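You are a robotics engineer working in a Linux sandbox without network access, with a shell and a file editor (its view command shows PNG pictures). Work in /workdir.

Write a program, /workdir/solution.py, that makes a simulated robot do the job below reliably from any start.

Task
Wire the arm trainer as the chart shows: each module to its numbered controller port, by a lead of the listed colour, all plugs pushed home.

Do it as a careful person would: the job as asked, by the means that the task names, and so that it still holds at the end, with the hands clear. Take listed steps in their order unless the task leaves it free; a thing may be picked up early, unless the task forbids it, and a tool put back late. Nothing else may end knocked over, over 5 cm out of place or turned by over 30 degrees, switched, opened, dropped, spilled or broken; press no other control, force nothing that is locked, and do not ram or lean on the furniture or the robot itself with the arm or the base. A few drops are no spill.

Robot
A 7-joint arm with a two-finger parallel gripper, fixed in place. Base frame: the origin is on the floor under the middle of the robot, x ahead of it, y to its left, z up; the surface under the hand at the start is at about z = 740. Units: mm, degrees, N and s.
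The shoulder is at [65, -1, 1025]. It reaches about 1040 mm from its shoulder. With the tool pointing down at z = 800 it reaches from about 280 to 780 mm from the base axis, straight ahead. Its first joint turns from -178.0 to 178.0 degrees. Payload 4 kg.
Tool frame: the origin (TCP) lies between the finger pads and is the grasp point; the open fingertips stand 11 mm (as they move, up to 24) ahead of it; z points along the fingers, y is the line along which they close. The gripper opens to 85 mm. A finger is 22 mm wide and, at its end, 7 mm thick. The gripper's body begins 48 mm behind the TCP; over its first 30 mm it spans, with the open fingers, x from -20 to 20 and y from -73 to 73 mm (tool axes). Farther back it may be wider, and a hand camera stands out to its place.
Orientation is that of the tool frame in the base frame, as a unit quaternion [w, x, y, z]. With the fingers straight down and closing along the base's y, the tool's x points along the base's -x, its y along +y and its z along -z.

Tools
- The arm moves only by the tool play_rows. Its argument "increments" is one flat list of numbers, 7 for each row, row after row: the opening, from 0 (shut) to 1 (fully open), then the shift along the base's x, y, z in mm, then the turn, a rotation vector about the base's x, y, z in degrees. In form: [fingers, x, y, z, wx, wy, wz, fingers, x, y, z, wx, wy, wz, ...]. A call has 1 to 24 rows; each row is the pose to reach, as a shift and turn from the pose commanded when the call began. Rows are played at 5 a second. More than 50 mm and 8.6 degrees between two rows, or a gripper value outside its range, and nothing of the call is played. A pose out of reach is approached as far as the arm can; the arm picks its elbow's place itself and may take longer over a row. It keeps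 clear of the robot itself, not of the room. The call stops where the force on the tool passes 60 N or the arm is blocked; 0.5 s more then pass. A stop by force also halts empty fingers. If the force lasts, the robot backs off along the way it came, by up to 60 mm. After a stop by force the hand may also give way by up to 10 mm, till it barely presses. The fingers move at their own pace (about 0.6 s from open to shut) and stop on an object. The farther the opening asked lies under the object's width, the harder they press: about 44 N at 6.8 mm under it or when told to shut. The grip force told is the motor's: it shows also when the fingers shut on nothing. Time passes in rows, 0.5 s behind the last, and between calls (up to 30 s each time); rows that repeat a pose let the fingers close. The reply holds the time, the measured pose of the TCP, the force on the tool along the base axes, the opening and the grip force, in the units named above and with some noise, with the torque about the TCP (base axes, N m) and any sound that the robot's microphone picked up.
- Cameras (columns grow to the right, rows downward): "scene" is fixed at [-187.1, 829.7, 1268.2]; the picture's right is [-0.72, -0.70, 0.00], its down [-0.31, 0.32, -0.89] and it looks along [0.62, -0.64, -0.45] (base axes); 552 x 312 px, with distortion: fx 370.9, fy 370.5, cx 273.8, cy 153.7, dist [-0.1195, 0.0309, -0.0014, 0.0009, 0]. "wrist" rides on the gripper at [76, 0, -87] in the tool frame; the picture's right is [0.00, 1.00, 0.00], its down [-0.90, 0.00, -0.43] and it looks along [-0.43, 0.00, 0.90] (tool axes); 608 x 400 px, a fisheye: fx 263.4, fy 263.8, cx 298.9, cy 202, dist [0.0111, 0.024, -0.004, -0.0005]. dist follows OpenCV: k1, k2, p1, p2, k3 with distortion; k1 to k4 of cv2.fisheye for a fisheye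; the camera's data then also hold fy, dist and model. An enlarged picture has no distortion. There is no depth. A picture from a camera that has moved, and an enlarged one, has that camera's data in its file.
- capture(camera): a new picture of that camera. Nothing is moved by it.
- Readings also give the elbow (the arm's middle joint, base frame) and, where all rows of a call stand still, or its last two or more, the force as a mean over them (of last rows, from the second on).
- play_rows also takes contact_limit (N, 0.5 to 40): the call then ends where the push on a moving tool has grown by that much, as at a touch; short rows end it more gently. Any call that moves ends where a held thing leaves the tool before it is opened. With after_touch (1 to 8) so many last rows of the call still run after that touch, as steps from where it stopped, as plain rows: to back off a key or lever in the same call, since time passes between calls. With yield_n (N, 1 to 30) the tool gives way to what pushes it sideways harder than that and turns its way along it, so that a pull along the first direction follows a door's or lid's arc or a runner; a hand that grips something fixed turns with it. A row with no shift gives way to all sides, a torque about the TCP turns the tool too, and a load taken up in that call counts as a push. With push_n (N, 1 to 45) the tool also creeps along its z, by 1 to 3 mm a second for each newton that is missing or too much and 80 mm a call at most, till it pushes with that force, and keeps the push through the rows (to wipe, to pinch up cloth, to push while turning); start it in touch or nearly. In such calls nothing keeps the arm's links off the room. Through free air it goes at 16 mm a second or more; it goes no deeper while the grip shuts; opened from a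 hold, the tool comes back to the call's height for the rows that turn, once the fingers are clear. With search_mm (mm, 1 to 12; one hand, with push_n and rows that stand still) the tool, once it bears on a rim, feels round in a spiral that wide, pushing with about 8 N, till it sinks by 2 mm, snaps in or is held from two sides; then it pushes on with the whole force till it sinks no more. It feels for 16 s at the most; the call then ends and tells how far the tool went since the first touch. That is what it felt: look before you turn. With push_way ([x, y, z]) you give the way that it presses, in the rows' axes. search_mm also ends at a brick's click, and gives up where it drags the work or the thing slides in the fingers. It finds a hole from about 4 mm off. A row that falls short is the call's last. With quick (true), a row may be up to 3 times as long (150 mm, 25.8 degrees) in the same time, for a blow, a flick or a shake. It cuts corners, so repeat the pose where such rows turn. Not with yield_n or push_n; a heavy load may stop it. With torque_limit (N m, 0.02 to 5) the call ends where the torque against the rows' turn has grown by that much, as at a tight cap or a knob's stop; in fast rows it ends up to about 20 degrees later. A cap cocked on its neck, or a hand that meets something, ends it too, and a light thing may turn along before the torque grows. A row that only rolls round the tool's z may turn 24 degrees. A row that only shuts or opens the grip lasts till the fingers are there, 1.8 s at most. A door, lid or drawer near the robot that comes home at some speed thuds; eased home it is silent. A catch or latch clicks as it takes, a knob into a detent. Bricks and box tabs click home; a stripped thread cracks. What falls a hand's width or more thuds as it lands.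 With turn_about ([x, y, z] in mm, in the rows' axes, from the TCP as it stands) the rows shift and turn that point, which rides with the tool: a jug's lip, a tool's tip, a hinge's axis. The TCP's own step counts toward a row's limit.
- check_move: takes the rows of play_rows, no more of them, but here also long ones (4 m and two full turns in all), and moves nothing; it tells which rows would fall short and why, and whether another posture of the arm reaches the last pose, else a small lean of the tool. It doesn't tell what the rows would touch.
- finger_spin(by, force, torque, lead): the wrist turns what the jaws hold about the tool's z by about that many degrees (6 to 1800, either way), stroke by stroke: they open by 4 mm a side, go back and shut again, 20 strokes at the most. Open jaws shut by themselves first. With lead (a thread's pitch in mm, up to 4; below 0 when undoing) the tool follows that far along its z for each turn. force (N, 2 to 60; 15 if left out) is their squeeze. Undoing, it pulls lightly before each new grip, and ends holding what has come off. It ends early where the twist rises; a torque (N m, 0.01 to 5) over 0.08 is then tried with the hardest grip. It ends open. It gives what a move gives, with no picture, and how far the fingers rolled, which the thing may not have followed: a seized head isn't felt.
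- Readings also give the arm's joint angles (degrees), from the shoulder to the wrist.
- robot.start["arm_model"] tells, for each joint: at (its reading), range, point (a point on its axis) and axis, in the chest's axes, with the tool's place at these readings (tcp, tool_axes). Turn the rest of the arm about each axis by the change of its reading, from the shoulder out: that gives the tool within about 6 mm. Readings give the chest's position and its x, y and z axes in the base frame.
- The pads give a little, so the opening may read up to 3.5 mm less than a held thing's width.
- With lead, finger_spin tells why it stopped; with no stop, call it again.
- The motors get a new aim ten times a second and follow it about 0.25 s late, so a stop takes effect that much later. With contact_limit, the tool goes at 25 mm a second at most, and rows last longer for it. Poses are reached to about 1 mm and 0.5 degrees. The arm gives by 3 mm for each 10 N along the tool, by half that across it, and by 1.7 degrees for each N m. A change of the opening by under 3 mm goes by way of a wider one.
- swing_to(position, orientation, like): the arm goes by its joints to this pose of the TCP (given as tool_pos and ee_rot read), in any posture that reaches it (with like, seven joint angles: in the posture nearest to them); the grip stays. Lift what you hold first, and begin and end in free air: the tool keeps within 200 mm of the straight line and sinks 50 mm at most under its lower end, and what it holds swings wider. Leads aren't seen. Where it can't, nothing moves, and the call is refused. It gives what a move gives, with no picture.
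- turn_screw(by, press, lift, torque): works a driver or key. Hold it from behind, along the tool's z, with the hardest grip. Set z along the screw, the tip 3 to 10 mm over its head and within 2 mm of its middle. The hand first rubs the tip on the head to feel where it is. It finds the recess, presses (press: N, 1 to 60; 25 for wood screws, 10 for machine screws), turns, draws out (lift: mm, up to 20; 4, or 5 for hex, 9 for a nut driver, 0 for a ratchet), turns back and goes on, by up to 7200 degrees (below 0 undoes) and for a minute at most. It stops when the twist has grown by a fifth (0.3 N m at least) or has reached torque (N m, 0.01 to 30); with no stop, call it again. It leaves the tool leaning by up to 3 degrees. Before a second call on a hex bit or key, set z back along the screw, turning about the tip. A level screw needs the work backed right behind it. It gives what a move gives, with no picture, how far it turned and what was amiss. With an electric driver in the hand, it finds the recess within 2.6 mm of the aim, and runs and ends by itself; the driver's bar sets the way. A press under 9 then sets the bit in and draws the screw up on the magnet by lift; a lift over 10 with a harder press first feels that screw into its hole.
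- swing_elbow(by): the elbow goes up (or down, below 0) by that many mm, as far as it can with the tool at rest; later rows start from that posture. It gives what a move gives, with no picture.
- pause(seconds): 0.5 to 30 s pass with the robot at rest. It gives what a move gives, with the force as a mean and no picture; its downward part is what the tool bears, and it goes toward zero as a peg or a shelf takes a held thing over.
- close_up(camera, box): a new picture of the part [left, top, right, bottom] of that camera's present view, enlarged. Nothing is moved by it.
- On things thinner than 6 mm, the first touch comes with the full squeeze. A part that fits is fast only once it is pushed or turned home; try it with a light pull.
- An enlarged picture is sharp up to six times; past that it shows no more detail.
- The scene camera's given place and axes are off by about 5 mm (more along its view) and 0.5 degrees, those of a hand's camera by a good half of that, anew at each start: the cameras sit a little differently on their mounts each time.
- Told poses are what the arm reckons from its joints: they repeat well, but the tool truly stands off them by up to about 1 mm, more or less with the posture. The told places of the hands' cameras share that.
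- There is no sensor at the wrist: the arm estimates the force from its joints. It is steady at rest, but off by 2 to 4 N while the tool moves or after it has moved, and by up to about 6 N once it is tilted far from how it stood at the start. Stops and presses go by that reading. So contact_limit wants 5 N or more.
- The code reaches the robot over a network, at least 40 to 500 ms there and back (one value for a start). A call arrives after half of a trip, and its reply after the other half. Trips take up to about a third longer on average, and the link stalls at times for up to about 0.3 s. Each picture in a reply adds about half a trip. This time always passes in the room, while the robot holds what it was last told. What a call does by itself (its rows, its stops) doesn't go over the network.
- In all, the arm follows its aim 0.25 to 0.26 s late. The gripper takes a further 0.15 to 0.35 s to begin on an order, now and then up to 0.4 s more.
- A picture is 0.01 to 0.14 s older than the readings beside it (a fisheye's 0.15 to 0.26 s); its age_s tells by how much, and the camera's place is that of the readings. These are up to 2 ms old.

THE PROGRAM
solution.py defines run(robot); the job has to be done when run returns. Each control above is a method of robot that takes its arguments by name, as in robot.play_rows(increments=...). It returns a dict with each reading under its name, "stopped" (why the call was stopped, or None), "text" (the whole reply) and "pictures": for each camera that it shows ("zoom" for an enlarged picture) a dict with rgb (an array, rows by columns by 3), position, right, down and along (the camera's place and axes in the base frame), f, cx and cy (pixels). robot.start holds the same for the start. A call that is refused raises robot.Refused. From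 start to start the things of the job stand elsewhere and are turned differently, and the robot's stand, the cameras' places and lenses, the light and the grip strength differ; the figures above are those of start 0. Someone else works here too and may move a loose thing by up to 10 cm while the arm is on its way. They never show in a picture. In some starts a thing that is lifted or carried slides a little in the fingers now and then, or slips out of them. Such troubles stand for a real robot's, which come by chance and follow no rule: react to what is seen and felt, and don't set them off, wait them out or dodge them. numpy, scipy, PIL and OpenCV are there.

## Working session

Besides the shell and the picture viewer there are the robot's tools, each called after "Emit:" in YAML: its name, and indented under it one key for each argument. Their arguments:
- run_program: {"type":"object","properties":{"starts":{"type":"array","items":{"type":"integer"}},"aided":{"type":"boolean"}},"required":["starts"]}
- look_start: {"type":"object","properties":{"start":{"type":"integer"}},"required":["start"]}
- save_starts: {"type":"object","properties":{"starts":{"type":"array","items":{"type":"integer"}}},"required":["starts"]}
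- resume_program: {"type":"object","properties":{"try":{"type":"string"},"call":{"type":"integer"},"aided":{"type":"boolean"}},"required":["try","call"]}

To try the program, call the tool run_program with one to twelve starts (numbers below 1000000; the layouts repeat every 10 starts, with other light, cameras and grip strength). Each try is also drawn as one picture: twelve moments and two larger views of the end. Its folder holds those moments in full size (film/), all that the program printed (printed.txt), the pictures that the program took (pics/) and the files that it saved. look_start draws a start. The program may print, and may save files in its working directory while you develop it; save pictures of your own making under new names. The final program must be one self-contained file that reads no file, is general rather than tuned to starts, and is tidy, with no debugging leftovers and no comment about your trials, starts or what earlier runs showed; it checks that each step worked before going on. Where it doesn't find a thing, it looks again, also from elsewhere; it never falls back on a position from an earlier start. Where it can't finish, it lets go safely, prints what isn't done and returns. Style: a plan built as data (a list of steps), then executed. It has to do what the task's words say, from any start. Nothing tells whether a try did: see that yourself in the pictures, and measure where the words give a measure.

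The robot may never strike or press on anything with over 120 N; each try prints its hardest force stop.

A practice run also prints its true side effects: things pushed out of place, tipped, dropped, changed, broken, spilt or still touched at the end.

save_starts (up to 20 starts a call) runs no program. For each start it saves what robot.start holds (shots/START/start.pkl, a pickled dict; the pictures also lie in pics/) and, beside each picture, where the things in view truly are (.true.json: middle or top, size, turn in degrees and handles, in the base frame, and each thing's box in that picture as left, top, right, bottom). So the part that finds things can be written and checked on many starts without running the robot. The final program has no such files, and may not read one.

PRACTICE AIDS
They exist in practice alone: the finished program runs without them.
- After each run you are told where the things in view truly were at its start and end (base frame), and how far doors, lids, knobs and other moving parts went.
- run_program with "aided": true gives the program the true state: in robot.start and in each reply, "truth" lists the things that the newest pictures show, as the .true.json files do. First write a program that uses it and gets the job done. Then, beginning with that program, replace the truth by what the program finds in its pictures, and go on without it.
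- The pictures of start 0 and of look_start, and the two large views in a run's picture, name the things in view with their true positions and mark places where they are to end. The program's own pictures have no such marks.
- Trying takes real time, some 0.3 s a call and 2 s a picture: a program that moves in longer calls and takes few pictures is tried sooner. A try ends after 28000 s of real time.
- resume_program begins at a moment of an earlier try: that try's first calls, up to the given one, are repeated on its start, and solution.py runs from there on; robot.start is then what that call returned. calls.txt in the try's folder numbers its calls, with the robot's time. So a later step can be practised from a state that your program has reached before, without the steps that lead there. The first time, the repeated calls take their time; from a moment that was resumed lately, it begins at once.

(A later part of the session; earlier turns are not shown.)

```bash
cd /workdir; ls; wc -l src/*.py; cat src/a_base.py
```

```text
build.py
dev
pics
runs
shots
solution.py
src
start0
v
  289 src/a_base.py
  151 src/b_arm.py
  392 src/c_survey.py
  437 src/d_work.py
   49 src/hook.py
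 1318 total
"""Wires the arm trainer as its chart shows.

The hand camera surveys the trainer and reads the chart; from that a plan is made, one step for
each lead. A plug lies flat but goes in upright, so it is gripped at a slant from behind and the
hand then tips over. While the first plug of a lead is carried, the second hangs free and is laid
down where it can be gripped in the same way.

Poses are 4 x 4 matrices in the base frame (or stacks of them); units are mm, degrees and N.
A plug's frame lies in the middle of its body, with x along the pin.
"""
from collections import namedtuple
from functools import lru_cache

import cv2
import numpy as np
from numpy.linalg import inv, norm
from scipy.optimize import least_squares, linear_sum_assignment
from scipy.spatial.transform import Rotation

UP = np.array([0.0, 0.0, 1.0])
TABLE_Z = 740.0

# The leads.
BODY = np.array([13.0, 6.0, 6.0])       # half sizes of a plug's body
ROUNDING = 1.3                          # radius of its edges
TIP = np.array([27.0, 0.0, 0.0])        # end of the pin
BOOT = np.array([-21.0, 0.0, 0.0])      # where the cable leaves the plug
PIN = 14.0
CABLE = 290.0
BEND = 17.0                             # radius in which a cable sags
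COLOURS = {"red": (-12, 12, 0, 2, 0.34),        # range of hue; strong and weak channel; least contrast
           "orange": (12, 39, 0, 2, 0.39),
           "yellow": (39, 70, 0, 2, 0.33),
           "green": (105, 160, 1, 2, 0.20),
           "blue": (205, 236, 2, 1, 0.22)}

# The trainer: boxes as (left, right, near, far), heights above the mat.
SOCKETS = 20
DECK = 30.0                             # tops of the controller and the modules
RING_DEPTH = 0.7                        # a socket's ring shows this far under the deck
MAT = (-437, 437, -183, 183)
PLATE = (-220, 220, -160, 160)
CONTROLLER = (-98, 98, -50, 50)
MODULE = (-80, 20, -40, 24)             # from its socket, as are the next two
MODULE_PART = (-76, -22, -16, 24)
MODULE_LABEL = (-79, 19, -39, -18)

# The hand.
STROKE = 85.0
FINGERTIP = 23.8                        # ahead of the TCP when nearly shut
PAD = 11.0                              # half a finger's width
AJAR = 25.0                             # the opening with which a plug is approached and left

UNFIT = 100.0                           # a pose that costs this much can't be used


class Trouble(Exception):
    """A step didn't work out as it should."""


# ---------------------------------------------------------------------------- geometry

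def wrap(angle):
    return (angle + 180) % 360 - 180


def heading(angle):
    angle = np.radians(angle)
    return np.stack([np.cos(angle), np.sin(angle), np.zeros_like(angle)], -1)


def bearing(vector):
    return np.degrees(np.arctan2(vector[..., 1], vector[..., 0]))


def level_distance(a, b):
    return norm(a[..., :2] - b[..., :2], axis=-1)


def euler(order, *angles):
    angles = np.stack(np.broadcast_arrays(*angles), -1)
    turns = Rotation.from_euler(order, angles.reshape(-1, len(order)), degrees=True)
    return turns.as_matrix().reshape(angles.shape[:-1] + (3, 3))


def turn(vector):
    turns = Rotation.from_rotvec(np.reshape(vector, (-1, 3)), degrees=True)
    return turns.as_matrix().reshape(np.shape(vector) + (3,))


def turn_between(a, b):
    """The rotation vector, in base axes, from the orientation of pose a to that of pose b."""
    return Rotation.from_matrix(b[..., :3, :3] @ inv(a[..., :3, :3])).as_rotvec(degrees=True)


def frame(axes=np.eye(3), origin=(0, 0, 0)):
    pose = np.tile(np.eye(4), np.broadcast_shapes(np.shape(axes)[:-2], np.shape(origin)[:-1]) + (1, 1))
    pose[..., :3, :3], pose[..., :3, 3] = axes, origin
    return pose


def place(pose):
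    return pose[..., :3, 3]


def shifted(pose, shift):
    return frame(pose[..., :3, :3], place(pose) + shift)


def apply(pose, points):
    """Points given in the pose's frame, in the base frame."""
    points = np.asarray(points, float)
    origin = place(pose) if pose.ndim == 2 or points.ndim == 1 else place(pose)[..., None, :]
    return points @ np.swapaxes(pose[..., :3, :3], -1, -2) + origin


def grid(*ranges):
    """All combinations of the values, one to a row."""
    return np.stack(np.meshgrid(*ranges, indexing="ij"), -1).reshape(-1, len(ranges)).astype(float)


def corners(box, z=0.0):
    left, right, near, far = box
    return np.array([[left, near, z], [right, near, z], [right, far, z], [left, far, z]], float)


def raster(box, step):
    """The points of a box as the pixels of a picture taken from above."""
    left, right, near, far = box
    x, y = np.meshgrid(np.arange(left, right, step), np.arange(far, near, -step))
    return np.dstack([x, y, np.zeros_like(x)])


def attitude(side, lean):
    """Tool axes with the camera toward the bearing `side` and the fingers leaning that way."""
    return euler("ZYX", side, -np.asarray(lean), 180)


def tilt_and_spin(pose):
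    """A tool's orientation as its tilt from straight down (a rotation vector) and its camera's bearing."""
    along = pose[..., :3, 2]
    axis = np.cross(-UP, along)
    size = norm(axis, axis=-1, keepdims=True) + 1e-12
    tilt = axis / size * np.degrees(np.arctan2(size, -along[..., 2:]))
    return tilt, bearing((turn(-tilt) @ pose[..., :3, :3])[..., 0])


def shortfall(value, least, ample):
    """The cost of a margin: 0 where it is ample, 10 at the least that will do, unfit below that."""
    return 10 * np.clip((ample - value) / (ample - least), 0, None) + UNFIT * (value < least)


# ---------------------------------------------------------------------------- pictures

class View:
    """A picture together with the camera that took it."""

    def __init__(self, rgb, pose, focal, centre, model=None, dist=None):
        self.rgb, self.pose, self.model, self.dist = rgb, pose, model, dist
        self.focal, self.centre = np.array(focal, float), np.array(centre, float)

    @classmethod
    def of(cls, picture):
        axes = np.column_stack([picture["right"], picture["down"], picture["along"]])
        pose = frame(Rotation.from_matrix(axes).as_matrix(), picture["position"])
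        return cls(picture["rgb"], pose, (picture["f"], picture.get("fy", picture["f"])),
                   (picture["cx"], picture["cy"]), picture.get("model"), picture.get("dist"))

    def pixels(self, local):
        """Where points given in the camera's frame appear."""
        if self.model == "fisheye":
            radius = norm(local[..., :2], axis=-1, keepdims=True) + 1e-9
            angle = np.arctan2(radius, local[..., 2:])
            plane = local[..., :2] / radius * angle * np.polyval([*self.dist[3::-1], 1], angle ** 2)
        else:
            plane = local[..., :2] / np.maximum(local[..., 2:], 1e-3)
            if self.dist is not None:
                k1, k2, _, _, k3 = self.dist
                squared = np.minimum((plane ** 2).sum(-1, keepdims=True), 1.5)
                plane = plane * np.polyval([k3, k2, k1, 1], squared)
        return plane * self.focal + self.centre

    def project(self, points):
        return self.pixels(apply(inv(self.pose), points))

    def scale(self, point):
        """Pixels to the mm at that point."""
        return self.focal[0] / apply(inv(self.pose), point)[..., 2]

    def on_level(self, pixels, z):
        """The points at height z that the pixels of an undistorted picture show."""
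        plane = (np.asarray(pixels) - self.centre) / self.focal
        ray = np.concatenate([plane, np.ones_like(plane[..., :1])], -1) @ self.pose[:3, :3].T
        return place(self.pose) + ray * ((z - self.pose[2, 3]) / ray[..., 2])[..., None]

    def sample(self, points, image=None):
        """The picture (or an image that matches it) at a two-dimensional array of points."""
        pixels = self.project(points).astype(np.float32)
        return cv2.remap(self.rgb if image is None else image, pixels, None, cv2.INTER_LINEAR)


def white_balance(rgb):
    """Gains that make the picture's brighter parts grey."""
    pixels = rgb.reshape(-1, 3).astype(np.float32) + 1
    pale = pixels.min(1)
    pixels = pixels[(pale > np.percentile(pale, 55)) & (pixels.max(1) < 250)]
    return 1 / np.median(pixels / pixels.mean(1, keepdims=True), 0)


def colour_masks(rgb, gains):
    """For each colour of lead, the pixels that have it."""
    balanced = cv2.GaussianBlur(rgb.astype(np.float32) * gains.astype(np.float32), (0, 0), 0.6)
    hue, _, value = cv2.split(cv2.cvtColor(balanced, cv2.COLOR_RGB2HSV))
    return {name: (((hue - low) % 360 < high - low)
                   & (balanced[..., strong] - balanced[..., weak] > least * (value + 25))).astype(np.uint8)
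            for name, (low, high, strong, weak, least) in COLOURS.items()}


def morph(mask, operation, radius):
    size = 2 * max(1, int(round(radius))) + 1
    return cv2.morphologyEx(mask, operation, cv2.getStructuringElement(cv2.MORPH_ELLIPSE, (size, size)))


def blobs(mask):
    """The pixels (column, row) of each connected part of a mask."""
    count, labels, boxes, _ = cv2.connectedComponentsWithStats(mask)
    return [np.argwhere(labels[y:y + h, x:x + w] == k)[:, ::-1] + (x, y)
            for k, (x, y, w, h, _) in enumerate(boxes) if k]


def find_rings(view, plane, box, least):
    """The empty sockets that show within a box on a plane, best first."""
    step, half = 0.4, 23
    radius = np.hypot(*np.mgrid[-half:half + 1, -half:half + 1]) * step
    ring = 1.0 * ((radius > 4.4) & (radius < 7.6)) + 0.8 * ((radius > 2.2) & (radius < 3.0))
    points = apply(plane, raster(box, step))
    score = cv2.matchTemplate(view.sample(points).min(2).astype(np.float32),
                              cv2.GaussianBlur(ring.astype(np.float32), (0, 0), 0.8), cv2.TM_CCOEFF_NORMED)
    peaks = (score == morph(score, cv2.MORPH_DILATE, 10)) & (score > least)
    found = []
    for y, x in sorted(np.argwhere(peaks[1:-1, 1:-1]) + 1, key=lambda at: -score[at[0], at[1]]):
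        dx, dy = [(a - c) / (2 * (a - 2 * b + c) - 1e-9)
                  for a, b, c in (score[y, x - 1:x + 2], score[y - 1:y + 2, x])]
        found.append(points[y + half, x + half] + plane[:3, :2] @ [dx * step, -dy * step])
    return found


# A plug's outline is kept as its extent in each of these directions of the picture.
DIRECTIONS = heading(np.arange(0, 360, 15.0))[:, :2]
BODY_CORNERS = grid((-1, 1), (-1, 1), (-1, 1)) * (BODY - ROUNDING)
Sight = namedtuple("Sight", "view outline")


def plug_bodies(mask, scale):
    """The parts of a mask that are too thick to be cable."""
    mask = morph(mask, cv2.MORPH_CLOSE, 0.8 * scale)
    cores = morph(mask, cv2.MORPH_OPEN, 3.3 * scale)
    return blobs(mask & morph(cores, cv2.MORPH_DILATE, 1.2 * scale))


def outline_of(pixels):
    return (cv2.convexHull(pixels.astype(np.int32))[:, 0] @ DIRECTIONS.T).max(0) + 0.5


def misfit(pose, sight):
    """By how many mm a plug at this pose would stand out of the outline, in each direction."""
    extent = (sight.view.project(apply(pose, BODY_CORNERS)) @ DIRECTIONS.T).max(-2)
    return (extent - sight.outline) / sight.view.scale(place(pose))[..., None] + ROUNDING


def fit_plug(pose, sights, leeway):
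    """The pose that best explains the outlines, and what it leaves unexplained in the last of them.

    leeway tells how far the pose may be off along and about each of the plug's axes.
    """
    leeway = np.array(leeway, float)

    def posed(x):
        return pose @ frame(turn(x[3:] * leeway[3:]), x[:3] * leeway[:3])

    def residuals(x):
        errors = [misfit(posed(x), sight) / (0.2 + 1 / sight.view.scale(place(pose))) for sight in sights]
        errors = np.concatenate(errors)
        return np.concatenate([errors / (1 + errors ** 2) ** 0.25, x])

    best = posed(least_squares(residuals, np.zeros(6), diff_step=1e-4, max_nfev=40).x)
    return best, misfit(best, sights[-1])
```

```bash
cd /workdir; cat src/b_arm.py; cat src/hook.py; cat dev/rp.py; cat dev/first.py; cat build.py
```

```text
# ---------------------------------------------------------------------------- the robot

class Arm:
    """The robot's controls, in terms of poses."""

    def __init__(self, robot):
        self.robot = robot
        start = robot.start
        self.take(start)
        self.asked = min(start["opening"], STROKE)
        model = start["arm_model"]
        chest = frame(np.transpose(start["chest axes"]), start["chest position"])
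        joints = apply(chest, [*model["point"], model["tcp"]])
        self.shoulder = np.array([*joints[0, :2], joints[1, 2]])
        self.upper, self.fore, self.hand = norm(np.diff(joints[1::2], axis=0), axis=1)
        self.camera = View.of(start["pictures"]["wrist"])
        self.camera_in_tool = inv(self.pose) @ self.camera.pose
        self.mount = frame()            # how the camera truly sits, from where it is told to

    def take(self, reply):
        self.reply = reply
        self.pose = frame(Rotation.from_quat(np.roll(reply["ee_rot"], -1)).as_matrix(), reply["tool_pos"])

    def call(self, name, **arguments):
        try:
            reply = getattr(self.robot, name)(**arguments)
        except self.robot.Refused as refusal:
            raise Trouble(f"{name} was refused: {refusal}") from refusal
        if "tool_pos" in reply:
            self.take(reply)
        return reply

    def wrist(self, pose):
        """The wrist's place, from the shoulder."""
        return place(pose) - self.hand * pose[..., :3, 2] - self.shoulder

    def posture(self, pose):
        """The joint angles that reach a pose with the elbow up."""
        wrist = self.wrist(pose)
        span = norm(wrist, axis=-1)
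        elbow = np.arccos(np.clip((span ** 2 - self.upper ** 2 - self.fore ** 2)
                                  / (2 * self.upper * self.fore), -1, 1))
        shoulder = (np.arccos(wrist[..., 2] / span)
                    - np.arctan2(self.fore * np.sin(elbow), self.upper + self.fore * np.cos(elbow)))
        forearm = euler("ZY", bearing(wrist), np.degrees(shoulder + elbow))
        rest = np.swapaxes(forearm, -1, -2) @ pose[..., :3, :3]
        return np.degrees([np.radians(bearing(wrist)), shoulder, 0 * span, elbow,
                           -np.arctan2(rest[..., 1, 2], rest[..., 0, 2]),
                           np.arccos(np.clip(rest[..., 2, 2], -1, 1)),
                           np.arctan2(rest[..., 2, 1], rest[..., 2, 0])])

    def strain(self, pose):
        """The cost of a pose for being near the limits of the arm."""
        wrist = self.wrist(pose)
        span = norm(wrist, axis=-1)
        bend, roll = self.posture(pose)[5:]
        spin = abs(wrap(tilt_and_spin(pose)[1] - bearing(wrist)))
        return (shortfall(self.upper + self.fore - span, 14, 45) + shortfall(span, 275, 340)
                + shortfall(norm(wrist[..., :2], axis=-1), 220, 300) + shortfall(-bend, -110, -95)
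                + shortfall(-spin, -152, -130) + (bend > 45) * shortfall(-abs(roll), -170, -150))

    def path(self, start, goal, gentle=False):
        """Poses from start to goal, a row apart; the hand never rolls past its stop."""
        (tilt0, spin0), (tilt1, spin1) = tilt_and_spin(start), tilt_and_spin(goal)
        side0, side1 = bearing(self.wrist(start)), bearing(self.wrist(goal))
        spin = wrap(side1 - side0) + wrap(spin1 - side1) - wrap(spin0 - side0)

        def between(part):
            axes = turn(tilt0 + np.outer(part, tilt1 - tilt0)) @ attitude(spin0 + part * spin, 0)
            return frame(axes, place(start) + np.outer(part, place(goal) - place(start)))

        fine = between(np.linspace(0, 1, 41))
        fastest = 40 * norm(turn_between(fine[:-1], fine[1:]), axis=1).max()
        rows = max(norm(place(goal) - place(start)) / 46, fastest / 8, 1)
        count = int(np.ceil(max(1.5 * rows, 8) if gentle else rows))
        part = np.arange(1, count + 1) / count
        return between(part ** 2 * (3 - 2 * part) if gentle else part)

    def play(self, rows, **options):
        rows = [float(x) for row in rows for x in (self.asked / STROKE, *row)]
        return self.call("play_rows", increments=rows, **options)

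    def move(self, *goals, gentle=False):
        """Goes through the poses in free air and comes to rest at the last."""
        poses = [self.pose]
        for goal in goals:
            poses += list(self.path(poses[-1], goal, gentle))
        poses = np.array(poses[1:] + poses[-1:])
        for first in range(0, len(poses), 24):
            part = poses[first:first + 24]
            if norm(place(part[0]) - place(self.pose)) > 50 or norm(turn_between(self.pose, part[0])) > 8.6:
                break
            reply = self.play(np.hstack([place(part) - place(self.pose), turn_between(self.pose, part)]))
            if reply["stopped"]:
                raise Trouble(f"a move was stopped: {reply['stopped']}")
        if not self.is_at(goals[-1]):
            self.swing(goals[-1])

    def is_at(self, goal):
        return norm(place(goal) - place(self.pose)) < 4 and norm(turn_between(self.pose, goal)) < 3

    def swing(self, goal):
        """Goes to a pose by the joints, into the usual posture."""
        dbg("SWING", place(goal), "from", place(self.pose), self.reply["joint angles"])  #D
        quaternion = np.roll(Rotation.from_matrix(goal[:3, :3]).as_quat(), 1)
        self.call("swing_to", position=place(goal).tolist(), orientation=quaternion.tolist(),
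                  like=self.posture(goal).tolist())
        if not self.is_at(goal):
            raise Trouble("the arm didn't get where it should")

    def unwind(self):
        """Takes up the usual posture if the arm has drifted far from it."""
        drift = abs(np.array(self.reply["joint angles"]) - self.posture(self.pose))
        if drift[4:].max() > 35:
            self.swing(self.pose)

    def feel(self, shift, step=2.0, limit=6.0):
        """Moves slowly by a shift, or till the tool touches something; tells whether it did."""
        count = int(np.clip(np.ceil(norm(shift) / step), 1, 24))
        rows = [[*(shift * (k + 1) / count), 0, 0, 0] for k in range(count)]
        return bool(self.play(rows, contact_limit=limit)["stopped"])

    def nudge(self, shift, count=1):
        """Shifts the arm's aim, whatever the tool bears."""
        return self.play([[*(shift * min(k + 1, count) / count), 0, 0, 0] for k in range(count + 1)])

    def fingers(self, opening):
        self.asked = opening
        self.play([[0] * 6] * 2)

    def holds(self):
        return self.asked == 0 and self.reply["opening"] > 2

    def photo(self, points):
        """An enlarged picture from the hand camera that covers the points."""
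        local = apply(inv(self.pose @ self.camera_in_tool @ self.mount), points)
        plane = np.clip(local[:, :2] / np.maximum(local[:, 2:], 1), -1.45, 1.45)
        (x0, y0), (x1, y1) = plane.min(0), plane.max(0)
        quad = self.camera.pixels(grid((x0, x1), (y0, y1), (1,))).reshape(2, 2, 2)
        box = np.array([quad[0, :, 0].max(), quad[:, 0, 1].max(), quad[1, :, 0].min(), quad[:, 1, 1].min()])
        box = np.clip(box, 0, self.camera.rgb.shape[1::-1] * 2)
        view = View.of(self.call("close_up", camera="wrist", box=[int(x) for x in box])["pictures"]["zoom"])
        view.pose = view.pose @ self.mount
        return view

    def aimed(self, point, distance, side, lean):
        """The pose from which the camera looks straight at a point."""
        axes = attitude(side, lean)
        return frame(axes, point - axes @ apply(self.camera_in_tool, distance * UP))




# ---- development hooks (not part of the final program)
import time as _time, pickle as _pickle, traceback as _tb
_LOG = open("log.txt", "w"); _N = [0, 0]; _T0 = _time.time(); _ARM = [None]
def _fmt(x):
    if isinstance(x, np.ndarray): return str(np.round(x.astype(float), 2).tolist())
    if isinstance(x, (float, np.floating)): return f"{x:.2f}"
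    return str(x)
def dbg(*a):
    print(f"[{_N[0]}]", *map(_fmt, a), file=_LOG, flush=True)
def dbg2(*a): dbg("  ..", *a)
def dbg_top(bench):
    im = bench.top.rgb.copy()
    for p in bench.loose:
        a, b = np.rint(bench.top.project(apply(p.pose, [[0, 0, 0], [40, 0, 0]]))).astype(int).tolist()
        cv2.arrowedLine(im, a, b, (255, 0, 255), 1); cv2.putText(im, str(p.strand), a, 0, 0.5, (255, 255, 255), 1)
    cv2.imwrite(f"top{_N[0]:04d}.jpg", im[80:-80, 130:-130, ::-1], [1, 88])
    state = {k: v for k, v in bench.__dict__.items() if k in ("home", "deck", "layout", "ports", "modules", "seated", "gains", "marks")}
    state["mount"] = bench.arm.mount
    _pickle.dump(state, open(f"state{_N[0]:04d}.pkl", "wb"))
class _Rec:
    def __init__(s, robot):
        s.robot = robot; s.start = robot.start; s.Refused = robot.Refused
        s.f = open("calls.pkl", "wb"); _pickle.dump(("start", {}, robot.start), s.f)
    def __getattr__(s, name):
        def call(**k):
            _N[0] += 1
            try: r = getattr(s.robot, name)(**k)
            except s.Refused as e:
                dbg("REFUSED", name, e); _pickle.dump((name, k, str(e)), s.f); raise
            _pickle.dump((name, k, r), s.f); s.f.flush()
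            if "tool_pos" in r:
                extra = [l for l in r["text"].split("\n") if l.startswith(("heard", "stopped", "out of"))]
                dbg2(name, len(k.get("increments", [])) // 7, "t", r["t"], "real", int(_time.time() - _T0), "p", r["tool_pos"], "F", r["force"], "o", r["opening"], "q", np.round(r["joint angles"]).astype(int).tolist(), *[e[:90] for e in extra])
            return r
        return call
_run = run
def run(robot):
    try: _run(_Rec(robot))
    except Exception:
        dbg("CRASH", _tb.format_exc()); print("CRASH")
    dbg("END cpu", _time.process_time(), "real", _time.time() - _T0)
def dbg_truth(w):
    if "truth" not in w.arm.robot.start: return
    r = w.arm.call("capture", camera="scene")
    for t in (r["truth"]["things"] if isinstance(r["truth"], dict) else r["truth"]):
        if t.get("name", "") == w.colour + " plug":
            dbg("   truth", apply(inv(w.bench.deck), t["centre"]).round(), "tcp", apply(inv(w.bench.deck), place(w.arm.pose)).round())
"""offline helpers: S = the built solution, calls(run) = recorded calls"""
import sys,os,pickle,numpy as np,cv2
os.makedirs('/tmp/rp',exist_ok=True); os.chdir('/tmp/rp'); sys.path.insert(0,'/workdir')
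import solution as S
from numpy.linalg import inv,norm
np.set_printoptions(precision=2,suppress=True,linewidth=200)
def calls(run):
    out=[]
    with open(f'/workdir/runs/{run}/calls.pkl','rb') as f:
        while True:
            try: out.append(pickle.load(f))
            except EOFError: return out
def state(run,n=None):
    fs=sorted(f for f in os.listdir(f'/workdir/runs/{run}') if f.startswith('state') and (n is None or int(f[5:9])<=n))
    return pickle.load(open(f'/workdir/runs/{run}/{fs[-1]}','rb'))
def view(c,n,mount=np.eye(4)):
    v=S.View.of(list(c[n][2]['pictures'].values())[0]); v.pose=v.pose@mount; return v
class Fake:
    class Refused(Exception): pass
    def __init__(s,c,at=0): s.c=c; s.start=c[0][2]; s.i=at
    def __getattr__(s,name):
        def f(**k):
            s.i+=1
            while s.c[s.i][0]!=name: s.i+=1
            return s.c[s.i][2]
        return f
def pose_at(c,n):
    while not(isinstance(c[n][2],dict) and 'tool_pos' in c[n][2]): n-=1
    return c[n][2]
def bench_at(run,n,c=None):
    """the bench as it was after the look that ended with call n"""
    c=c or calls(run); b=S.Bench.__new__(S.Bench); b.arm=S.Arm(Fake(c,n-3)); st=state(run,n); b.arm.mount=st.pop('mount'); b.__dict__.update(st)
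    b.arm.take(pose_at(c,n)); b.arm.move=lambda *a,**k:None; b.arm.unwind=lambda:None
    b.look(); return b
def sheet(ims,n,W,out='a',names=None):
    ims=[cv2.resize(i if i.ndim==3 else cv2.cvtColor(i,cv2.COLOR_GRAY2RGB),(W,int(i.shape[0]*W/i.shape[1])),interpolation=cv2.INTER_AREA if i.shape[1]>W else cv2.INTER_LINEAR) for i in ims]
    for i,t in zip(ims,names or []): cv2.putText(i,str(t),(3,12),0,0.45,(255,0,255),1)
    rows=[]
    for k in range(0,len(ims),n):
        r=ims[k:k+n]; H=max(i.shape[0] for i in r); r=np.hstack([np.pad(i,((0,H-i.shape[0]),(0,0),(0,0))) for i in r]); rows.append(np.pad(r,((0,0),(0,n*W-r.shape[1]),(0,0))))
    cv2.imwrite(f'/workdir/v/{out}.png',np.vstack(rows)[...,::-1])
_mp = make_plan
def make_plan(bench, wiring):
    plan = _mp(bench, wiring)
    dbg("PLAN", [s.title[4:6] for s in plan])
    return plan[:3]
"""build.py [final | extra.py ...]: joins src/ into solution.py"""
import sys,glob,re
text=''.join(open(f).read() for f in sorted(glob.glob('/workdir/src/[a-z]_*.py')))
if sys.argv[1:2]==['final']:
    text=''.join(l for l in text.splitlines(True) if not l.rstrip().endswith('#D')).rstrip()+'\n'
else:
    text+=''.join(open(f).read() for f in sys.argv[1:])+open('/workdir/src/hook.py').read()
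open('/workdir/solution.py','w').write(text); compile(text,'solution.py','exec'); print(len(text.splitlines()),'lines')
```

```bash
cd /workdir; cat src/c_survey.py
```

```text
# ---------------------------------------------------------------------------- the survey

def find_mat(pictures):
    """The rough frame of the trainer's deck, from the blue mat; its y points away from the robot."""
    points = raster((-1200, 1200, -1200, 1200), 10) + (TABLE_Z + 15) * UP
    blue = 0
    for view in map(View.of, pictures):
        red, green, tint = cv2.split(cv2.GaussianBlur(view.rgb * white_balance(view.rgb), (0, 0), 1))
        mask = (tint - red > 0.13 * (tint + 15)) & (tint > 1.03 * green) & (tint > 35)
        blue = np.maximum(blue, view.sample(points, mask.astype(np.float32)))
    fits = []
    for angle in range(0, 180, 2):
        x, y, _ = abs(raster((-550, 551, -551, 550), 10) @ euler("Z", angle)).transpose(2, 0, 1)
        shape = 1.5 * ((x < MAT[1]) & (y < MAT[3])) - 0.5 * ((x < MAT[1] + 40) & (y < MAT[3] + 40))
        score = cv2.filter2D(blue, -1, shape.astype(np.float32), borderType=cv2.BORDER_CONSTANT)
        fits.append((score.max() / (shape > 0).sum(), angle, score.argmax()))
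    share, angle, index = max(fits)
    if share < 0.25:
        return None
    centre = points.reshape(-1, 3)[index] + 25 * UP
    return frame(euler("Z", angle if heading(angle + 90) @ centre > 0 else angle - 180), centre)


def search_mat(arm):
    """Finds the mat in the first pictures, or else by looking round."""
    deck = find_mat(arm.robot.start["pictures"].values())
    pictures = []
    for side in (60, 20, -20, -60):
        if deck is not None:
            break
        arm.move(frame(attitude(side, 25), 450 * heading(side) + (TABLE_Z + 380) * UP))
        pictures += arm.call("capture", camera="wrist")["pictures"].values()
        deck = find_mat(pictures)
    if deck is None:
        raise Trouble("the trainer's mat is nowhere to be seen")
    return deck


def calibrate(views, deck, doubt):
    """The camera's true mount and the sockets' places, from the rings that several views show.

    doubt is how far the deck's height may be off.
    """
    groups = []
    for view in views:
        for ring in find_rings(view, deck, (-260, 260, -200, 200), 0.72):
            group = next((g for g in groups if norm(g[0][1] - ring) < 15), None)
            if group is None:
                groups.append(group := [])
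            group.append((view, ring))
    groups = sorted(groups, key=len, reverse=True)[:SOCKETS]
    if len(groups) < SOCKETS or len(groups[-1]) < 2:
        return None
    index = np.array([k for k, group in enumerate(groups) for _ in group])
    to_camera = np.array([inv(view.pose) for group in groups for view, _ in group])
    seen = np.array([apply(inv(view.pose), ring) for group in groups for view, ring in group])

    def unpack(x):
        heights = np.full(SOCKETS, deck[2, 3] + doubt * x[6])
        return frame(turn(x[3:6]), x[:3]), np.column_stack([x[7:].reshape(-1, 2), heights])

    def residuals(x):
        mount, sockets = unpack(x)
        local = apply(inv(mount) @ to_camera, sockets[index, None] - RING_DEPTH * UP)[:, 0]
        errors = local[:, :2] - seen[:, :2] / seen[:, 2:] * local[:, 2:]
        return np.concatenate([errors.ravel() / 0.3, x[:3] / 3, x[3:6] / 0.4, x[6:7]])

    guess = np.concatenate([np.zeros(7), *[group[0][1][:2] for group in groups]])
    return unpack(least_squares(residuals, guess, loss="soft_l1").x)


def lettering(shade):
    """The writing in a strip (bright on dark), cut out and brought to a standard size."""
    shade = cv2.normalize(shade.astype(np.float32), None, 0, 255, cv2.NORM_MINMAX).astype(np.uint8)
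    _, ink = cv2.threshold(shade, 0, 1, cv2.THRESH_OTSU)
    letters = [part for part in blobs(ink) if np.ptp(part[:, 1]) > 0.18 * len(ink)
               and part.min() > 0 and (part.max(0) < np.array(ink.shape[::-1]) - 1).all()]
    if not letters:
        raise Trouble("some writing can't be read")
    x, y, width, height = cv2.boundingRect(np.vstack(letters).astype(np.int32))
    cut = cv2.resize(shade[y:y + height, x:x + width].astype(np.float32), (96, 24), interpolation=cv2.INTER_AREA)
    cut = cv2.GaussianBlur(cut, (0, 0), 1.2)
    return (cut - cut.mean()).ravel() / norm(cut - cut.mean())


def pair_up(written, printed):
    """For each piece of writing on the chart, the index of the same one on the trainer."""
    likeness = np.array(written) @ np.array(printed).T
    rows, matches = linear_sum_assignment(-likeness)
    dbg("likeness", likeness[rows, matches], "next", np.sort(likeness, 1)[:, -2])  #D
    if np.sort(likeness[rows, matches])[1] < 0.35:      # the last one is told by being left over
        raise Trouble("the chart's writing doesn't match the trainer's")
    return matches


def chart_bars(view, gains, count):
    """The chart's coloured bars from top to bottom, as (colour, left end, right end)."""
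    balanced = cv2.GaussianBlur(view.rgb * white_balance(view.rgb), (0, 0), 0.7)
    pale, bright = balanced.min(2), balanced.max(2)
    paper = morph(pale, cv2.MORPH_DILATE, 6) > 0.7 * np.percentile(pale, 90)
    masks = colour_masks(view.rgb, gains)
    bars = []
    for part in blobs(((bright - pale > 0.3 * (bright + 25)) & paper).astype(np.uint8)):
        shares = {colour: mask[part[:, 1], part[:, 0]].mean() for colour, mask in masks.items()}
        if len(part) < 80 or max(shares.values()) < 0.4:
            continue
        along, across = np.linalg.svd(part - part.mean(0), full_matrices=False)[2]
        reach = part @ along * np.sign(along[0])
        if 3 < np.ptp(reach) / (np.ptp(part @ across) + 1) < 14:
            ends = part[reach < reach.min() + 2].mean(0), part[reach > reach.max() - 2].mean(0)
            bars.append((len(part), max(shares, key=shares.get), *ends))
    if len(bars) < count:
        raise Trouble("the chart isn't fully in view")
    bars = sorted(bars, key=lambda bar: -bar[0])[:count]
    return sorted((bar[1:] for bar in bars), key=lambda bar: bar[1][1] + bar[2][1])


def chart_layout(bars):
    """Maps the chart (a bar runs from x = 0 to 1; y counts rows) to pixels."""
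    ends = np.array([end for bar in bars for end in bar[1:]])
    sheet = grid(range(len(bars)), (0, 1))[:, ::-1]
    warp, _ = cv2.findHomography(sheet, ends)

    def to_pixels(points):
        return cv2.perspectiveTransform(np.array(points, np.float32, ndmin=3), warp)

    if warp is None or norm(to_pixels(sheet)[0] - ends, axis=1).max() > 0.06 * norm(ends[1] - ends[0]):
        raise Trouble("the chart's rows aren't made out")
    return to_pixels


def read_chart(arm, deck, gains, count):
    """The chart's rows as (colour, lettering of the number, lettering of the name)."""
    wide = arm.photo(apply(deck, grid((-330, 330), (200, 440), (0,)).tolist() + [[0, 400, 260]]))
    extent = chart_layout(chart_bars(wide, gains, count))(grid((-0.4, 2.2), (-0.8, count - 0.2)))[0]
    rays = np.column_stack([(extent - wide.centre) / wide.focal, np.ones(4)])
    view = arm.photo(apply(wide.pose, 500 * rays))
    bars = chart_bars(view, gains, count)
    to_pixels = chart_layout(bars)

    def strip(left, right, row):
        points = np.dstack(np.meshgrid(np.arange(left, right, 0.003), row + np.linspace(-0.46, 0.46, 48)))
        return lettering(255 - cv2.remap(view.rgb.max(2), to_pixels(points), None, cv2.INTER_LINEAR,
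                                         borderMode=cv2.BORDER_REPLICATE))

    return [(bar[0], strip(-0.27, -0.02, row), strip(1.015, 2.04, row)) for row, bar in enumerate(bars)]


def hand_points(opening):
    """Points on the fingers' ends and on the rest of the hand, in the tool frame."""
    sides = np.array([-1, 1])
    pads = np.vstack([grid((-PAD, 0, PAD), sides * (opening / 2 + 1), (FINGERTIP, 12)),
                      grid((-PAD, 0, PAD), sides * (opening / 2 + 7), (FINGERTIP, 15)),
                      grid((-PAD, PAD), sides * (opening / 2 + 14), (14, 2))])
    round_parts = [heading(np.arange(0, 360, 30.0)) * radius + z * UP
                   for radius, z in ((40, -78), (40, -105), (44, -140), (48, -190), (52, -250), (55, -310))]
    rest = np.vstack([grid((-PAD, PAD), sides * (opening / 2 + 16), (-12,)),
                      grid((-14, 14), sides * 44, (-25,)), grid((-14, 14), sides * 56, (-45,)),
                      grid((-14, 14), sides * 68, (-68,)), grid((-20, 20), (-20, 0, 20), (-16, -38, -60)),
                      grid((-54,), (-16, 0, 16), (-83, -102, -122)),
                      grid((68, 87), (-13, 13), (-82,)), grid((95,), (-13, 13), (-102,)),
                      grid((75,), (-45, -15, 15, 45), (-145, -170)), *round_parts])
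    return pads, rest


class Relief:
    """How high things stand on the table, as a map from above."""

    STEP, HALF = 2.0, 760

    def __init__(self, centre):
        self.corner = centre[:2] - self.HALF
        self.heights = np.full((int(2 * self.HALF / self.STEP),) * 2, TABLE_Z, np.float32)

    def cells(self, points):
        return np.clip(np.rint((points[..., :2] - self.corner) / self.STEP).astype(int), 0, len(self.heights) - 1)

    def add(self, pose, box, top):
        """Puts a block on the map, given in the frame of a pose."""
        outline = apply(pose, corners(box, top))
        block = cv2.fillConvexPoly(np.zeros(self.heights.shape, np.uint8), self.cells(outline), 1) > 0
        self.heights[block] = np.maximum(self.heights[block], outline[:, 2].max())

    def at(self, points, image=None):
        cells = self.cells(points)
        return (self.heights if image is None else image)[cells[..., 1], cells[..., 0]]

    def copy(self, margin=0):
        other = Relief(self.corner + self.HALF)
        other.heights = morph(self.heights, cv2.MORPH_DILATE, margin / self.STEP) if margin else self.heights.copy()
        return other


Plug = namedtuple("Plug", "colour pose sight strand")


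class Bench:
    """What is known of the trainer and the leads; `look` brings it up to date."""

    def __init__(self, arm):
        self.arm = arm
        arm.fingers(AJAR)
        self.home = search_mat(arm)                     # the deck's frame as it stood at first
        views = self.view_sockets()
        self.settle(*calibrate(views, self.home, 20))
        self.touch_deck()
        self.settle(*calibrate(views, self.home, 0))
        self.seated = {}                                # socket: (colour, pose of its plug)
        self.gains = self.marks = None

    def view_sockets(self):
        """Pictures of the trainer from several sides, enough to show all its sockets."""
        views = []
        stands = [(155, 30, 320), (90, 20, 340), (20, 30, 320), (90, 48, 380), (130, 15, 300), (50, 15, 300)]
        for number, (side, lean, distance) in enumerate(stands):
            side += bearing(self.home[:3, 0])
            self.arm.move(self.arm.aimed(place(self.home) - 70 * heading(side), distance, side, lean))
            views += [self.arm.photo(apply(self.home, corners(box)))
                      for box in ((-170, 50, -150, 165), (10, 230, -150, 165))]
            if number >= 3 and calibrate(views, self.home, 20):
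                return views
        raise Trouble("not all of the trainer's sockets are found")

    def settle(self, mount, sockets):
        """Takes over a calibration, and lays the deck's frame in the middle of the ports."""
        self.arm.mount = mount
        gaps = np.sort(norm(sockets[:, None] - sockets, axis=2))[:, 1]
        self.ports, self.modules = np.split(np.argsort(gaps), 2)        # the ports stand closer together
        ports = sockets[self.ports]
        along = np.linalg.svd(ports - ports.mean(0))[2][0]
        self.deck = self.home = frame(euler("Z", bearing(along * np.sign(along @ self.home[:3, 0]))), ports.mean(0))
        self.layout = apply(inv(self.deck), sockets)
        dbg("mount", place(mount), turn_between(frame(), mount), "deck", place(self.deck), bearing(self.deck[:3, 0]))  #D

    def touch_deck(self):
        """Feels the deck's height with the fingertips, between the rows of ports."""
        above = frame(attitude(bearing(self.home[:3, 0]) + 165, 0), place(self.home) + (FINGERTIP + 10) * UP)
        self.arm.move(shifted(above, 60 * UP), above)
        if self.arm.feel(-20 * UP, step=1.5):
            felt = place(self.arm.pose)[2] - FINGERTIP - self.home[2, 3]
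            dbg("felt", felt, place(self.arm.pose))  #D
            if abs(felt) < 5:
                self.home = shifted(self.home, felt * UP)
        self.arm.move(shifted(above, 60 * UP))

    def socket(self, index):
        return apply(self.deck, self.layout[index])

    def read_wiring(self):
        """The chart's rows as (colour, port's socket, module's socket, port's place on the chart)."""
        for across in (0, -120, 120):
            try:
                self.look(across)
                names = [self.printed(socket, MODULE_LABEL) for socket in self.modules]
                numbers = [self.printed(socket, (-16, 16, 9, 28) if self.layout[socket, 1] > 0
                                        else (-16, 16, -28, -9)) for socket in self.ports]
                self.arm.move(self.arm.aimed(apply(self.home, [across, 190, 0]), 460,
                                             bearing(self.home[:3, 1]), 58))
                colours, chart_numbers, chart_names = zip(*read_chart(self.arm, self.home, self.gains, len(names)))
                return list(zip(colours, self.ports[pair_up(chart_numbers, numbers)],
                                self.modules[pair_up(chart_names, names)]))
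            except Trouble as trouble:
                dbg("chart", trouble)  #D
                reason = trouble
        raise reason

    def printed(self, socket, box):
        return lettering(self.top.sample(apply(self.deck, self.layout[socket] + raster(box, 0.3))).min(2))

    def look(self, across=0.0):
        """Looks down on it all, from the middle or from farther along the mat."""
        side = bearing(self.home[:3, 1])
        axes = attitude(side, 16)
        eye = apply(self.home, [across, -70, 420 - DECK])
        self.arm.move(frame(axes, eye - axes @ place(self.arm.camera_in_tool)))
        self.arm.unwind()
        self.top = self.top_view()
        if self.gains is None:
            self.gains = white_balance(self.top.sample(apply(self.deck, raster(PLATE, 1))))
        self.masks = colour_masks(self.top.rgb, self.gains)
        self.follow_trainer()
        for socket in list(self.seated):
            if find_rings(self.top, shifted(self.deck, self.socket(socket) - place(self.deck)),
                          (-13, 13, -13, 13), 0.75):
                dbg("UNSEATED", socket)  #D
                del self.seated[socket]
        self.map_relief()
        self.find_plugs()
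        dbg_top(self)  #D

    def top_view(self):
        """Three enlarged pictures, put together as one that looks straight down."""
        views = [self.arm.photo(apply(self.home, corners((left, left + 400, -200, 215), -DECK)))
                 for left in (-560, 160, -200)]
        pose = frame(self.home[:3, :3] @ euler("X", 180), place(views[0].pose))
        (x, y, height), step = apply(inv(self.home), place(pose)) + DECK * UP, 0.7
        top = View(np.zeros((int(560 / step), int(1240 / step), 3), np.uint8), pose, [height / step] * 2,
                   ((620 + x) / step, (290 - y) / step))
        quad = apply(self.home, corners(PLATE))
        for view in views:
            warp = cv2.getPerspectiveTransform(*[v.project(quad).astype(np.float32) for v in (view, top)])
            cv2.warpPerspective(view.rgb, warp, top.rgb.shape[1::-1], top.rgb, borderMode=cv2.BORDER_TRANSPARENT)
        return top

    def follow_trainer(self):
        """Finds the deck anew by the marks that are printed on it."""
        points = apply(self.deck, raster((-340, 340, -270, 270), 0.6))
        features, traits = cv2.SIFT_create(3000).detectAndCompute(self.top.sample(points).min(2), None)
        found = apply(self.deck, [(0.6 * f.pt[0] - 340, 270 - 0.6 * f.pt[1], 0) for f in features])
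        if self.marks is None:
            local = apply(inv(self.deck), found)
            left, right, near, far = MODULE_LABEL
            offset = local[:, None] - self.layout[self.modules]
            flat = ((abs(local[:, 0]) < CONTROLLER[1] - 5) & (abs(local[:, 1]) < CONTROLLER[3] - 3)
                    | ((offset[..., 0] > left) & (offset[..., 0] < right)
                       & (offset[..., 1] > near) & (offset[..., 1] < far)).any(1))
            self.marks = local[flat, :2], traits[flat]
        pairs = [(a.queryIdx, a.trainIdx) for a, b in cv2.BFMatcher().knnMatch(self.marks[1], traits, k=2)
                 if a.distance < 0.85 * b.distance]
        if len(pairs) < 12:
            raise Trouble("the trainer isn't made out")
        before, now = self.marks[0][[a for a, _ in pairs]], found[[b for _, b in pairs], :2]
        motion, agree = cv2.estimateAffinePartial2D(before, now, ransacReprojThreshold=1.2)
        if motion is None or agree.sum() < 12:
            raise Trouble("the trainer isn't made out")
        before, now = before[agree[:, 0] > 0].mean(0), now[agree[:, 0] > 0].mean(0)
        axes = euler("Z", bearing(motion[:, 0]))
        self.deck = frame(axes, [*(now - axes[:2, :2] @ before), self.deck[2, 3]])
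        dbg("deck", apply(inv(self.home), place(self.deck)), round(float(bearing(self.deck[:3, 0]) - bearing(self.home[:3, 0])), 2), "marks", int(agree.sum()))  #D

    def map_relief(self):
        """Maps what a plug can lie on (ground) and what the hand has to keep off (solid)."""
        self.ground = Relief(place(self.home))
        self.ground.add(self.home, MAT, -DECK)
        self.ground.add(self.deck, PLATE, 8 - DECK)
        self.ground.add(self.deck, CONTROLLER, 0)
        modules = [self.deck @ frame(origin=self.layout[socket]) for socket in self.modules]
        for module in modules:
            self.ground.add(module, MODULE, 0)
        self.solid = self.ground.copy()
        for module in modules:
            self.solid.add(module, MODULE_PART, 27)
        for socket in self.seated:
            self.solid.add(self.deck @ frame(origin=self.layout[socket]), (-7, 7, -7, 7), 36)
        for rise in range(0, 400, 50):                  # the chart leans back behind the mat
            self.solid.add(self.home, (-340, 340, 205 + rise / 4, 700), rise + 20)
        self.solid.add(self.home, (MAT[1] + 15, 740, -60, 500), 40)     # things may lie beside it

    def lying_at(self, pixel):
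        """Where the middle of a plug is that lies on the ground and shows at this pixel."""
        points = self.top.on_level(pixel, np.arange(self.deck[2, 3] + BODY[2], TABLE_Z, -0.5))
        return points[np.argmax(points[:, 2] - BODY[2] <= self.ground.at(points) + 0.01)]

    def find_plugs(self):
        """Finds the loose plugs, and for each the strand of cable that it belongs to."""
        self.loose, self.strands = [], {}
        pale = self.top.rgb.min(2).astype(np.float32) / np.percentile(self.top.rgb, 90)
        bright = self.top.rgb.max(2).astype(np.float32) / np.percentile(self.top.rgb, 90)
        scale = self.top.scale(place(self.home))
        for colour, mask in self.masks.items():
            standing = [self.top.project(self.socket(socket) + BODY[0] * UP)
                        for socket, seated in self.seated.items() if seated == colour]
            joined, found = mask.copy(), []
            for body in plug_bodies(mask, scale):
                middle = body.mean(0)
                if any(norm(middle - pixel) < 11 * scale for pixel in standing):
                    continue
                sight = Sight(self.top, outline_of(body))
                poses = frame(euler("Z", np.arange(0, 360, 10)), self.lying_at(middle))

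                def along(image, start, end):
                    line = np.outer(np.linspace(start, end, 6), [1, 0, 0])
                    return self.top.sample(apply(poses, line), image).mean(1)

                near_cable = morph(mask, cv2.MORPH_DILATE, 2).astype(np.float32)
                evidence = along(pale, 17, 25) - along(bright, -15.5, -19.5) + along(near_cable, -24, -32)
                best = np.argmin(abs(misfit(poses, sight)).mean(1) - 1.5 * evidence)
                pose, errors = fit_plug(poses[best], [sight], (5, 5, 0, 0, 0, 15))
                dbg2("blob", colour, apply(inv(self.home), place(pose)), "err", abs(errors).mean(), "ev", evidence[best])  #D
                if abs(errors).mean() < 2.2 and evidence[best] > 0.2:
                    found.append((pose, sight))
                    ends = np.rint(self.top.project(apply(pose, [0 * BOOT, 1.2 * BOOT]))).astype(int)
                    cv2.line(joined, *ends.tolist(), 1, 3)
            self.strands[colour] = cv2.connectedComponents(morph(joined, cv2.MORPH_DILATE, 3 * scale))[1]
            self.loose += [Plug(colour, pose, sight, self.strand_at(colour, place(pose))) for pose, sight in found]

    def strand_at(self, colour, point):
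        strands = self.strands[colour]
        x, y = np.clip(np.rint(self.top.project(point)).astype(int), 0, np.array(strands.shape[::-1]) - 1)
        return strands[y, x]
```

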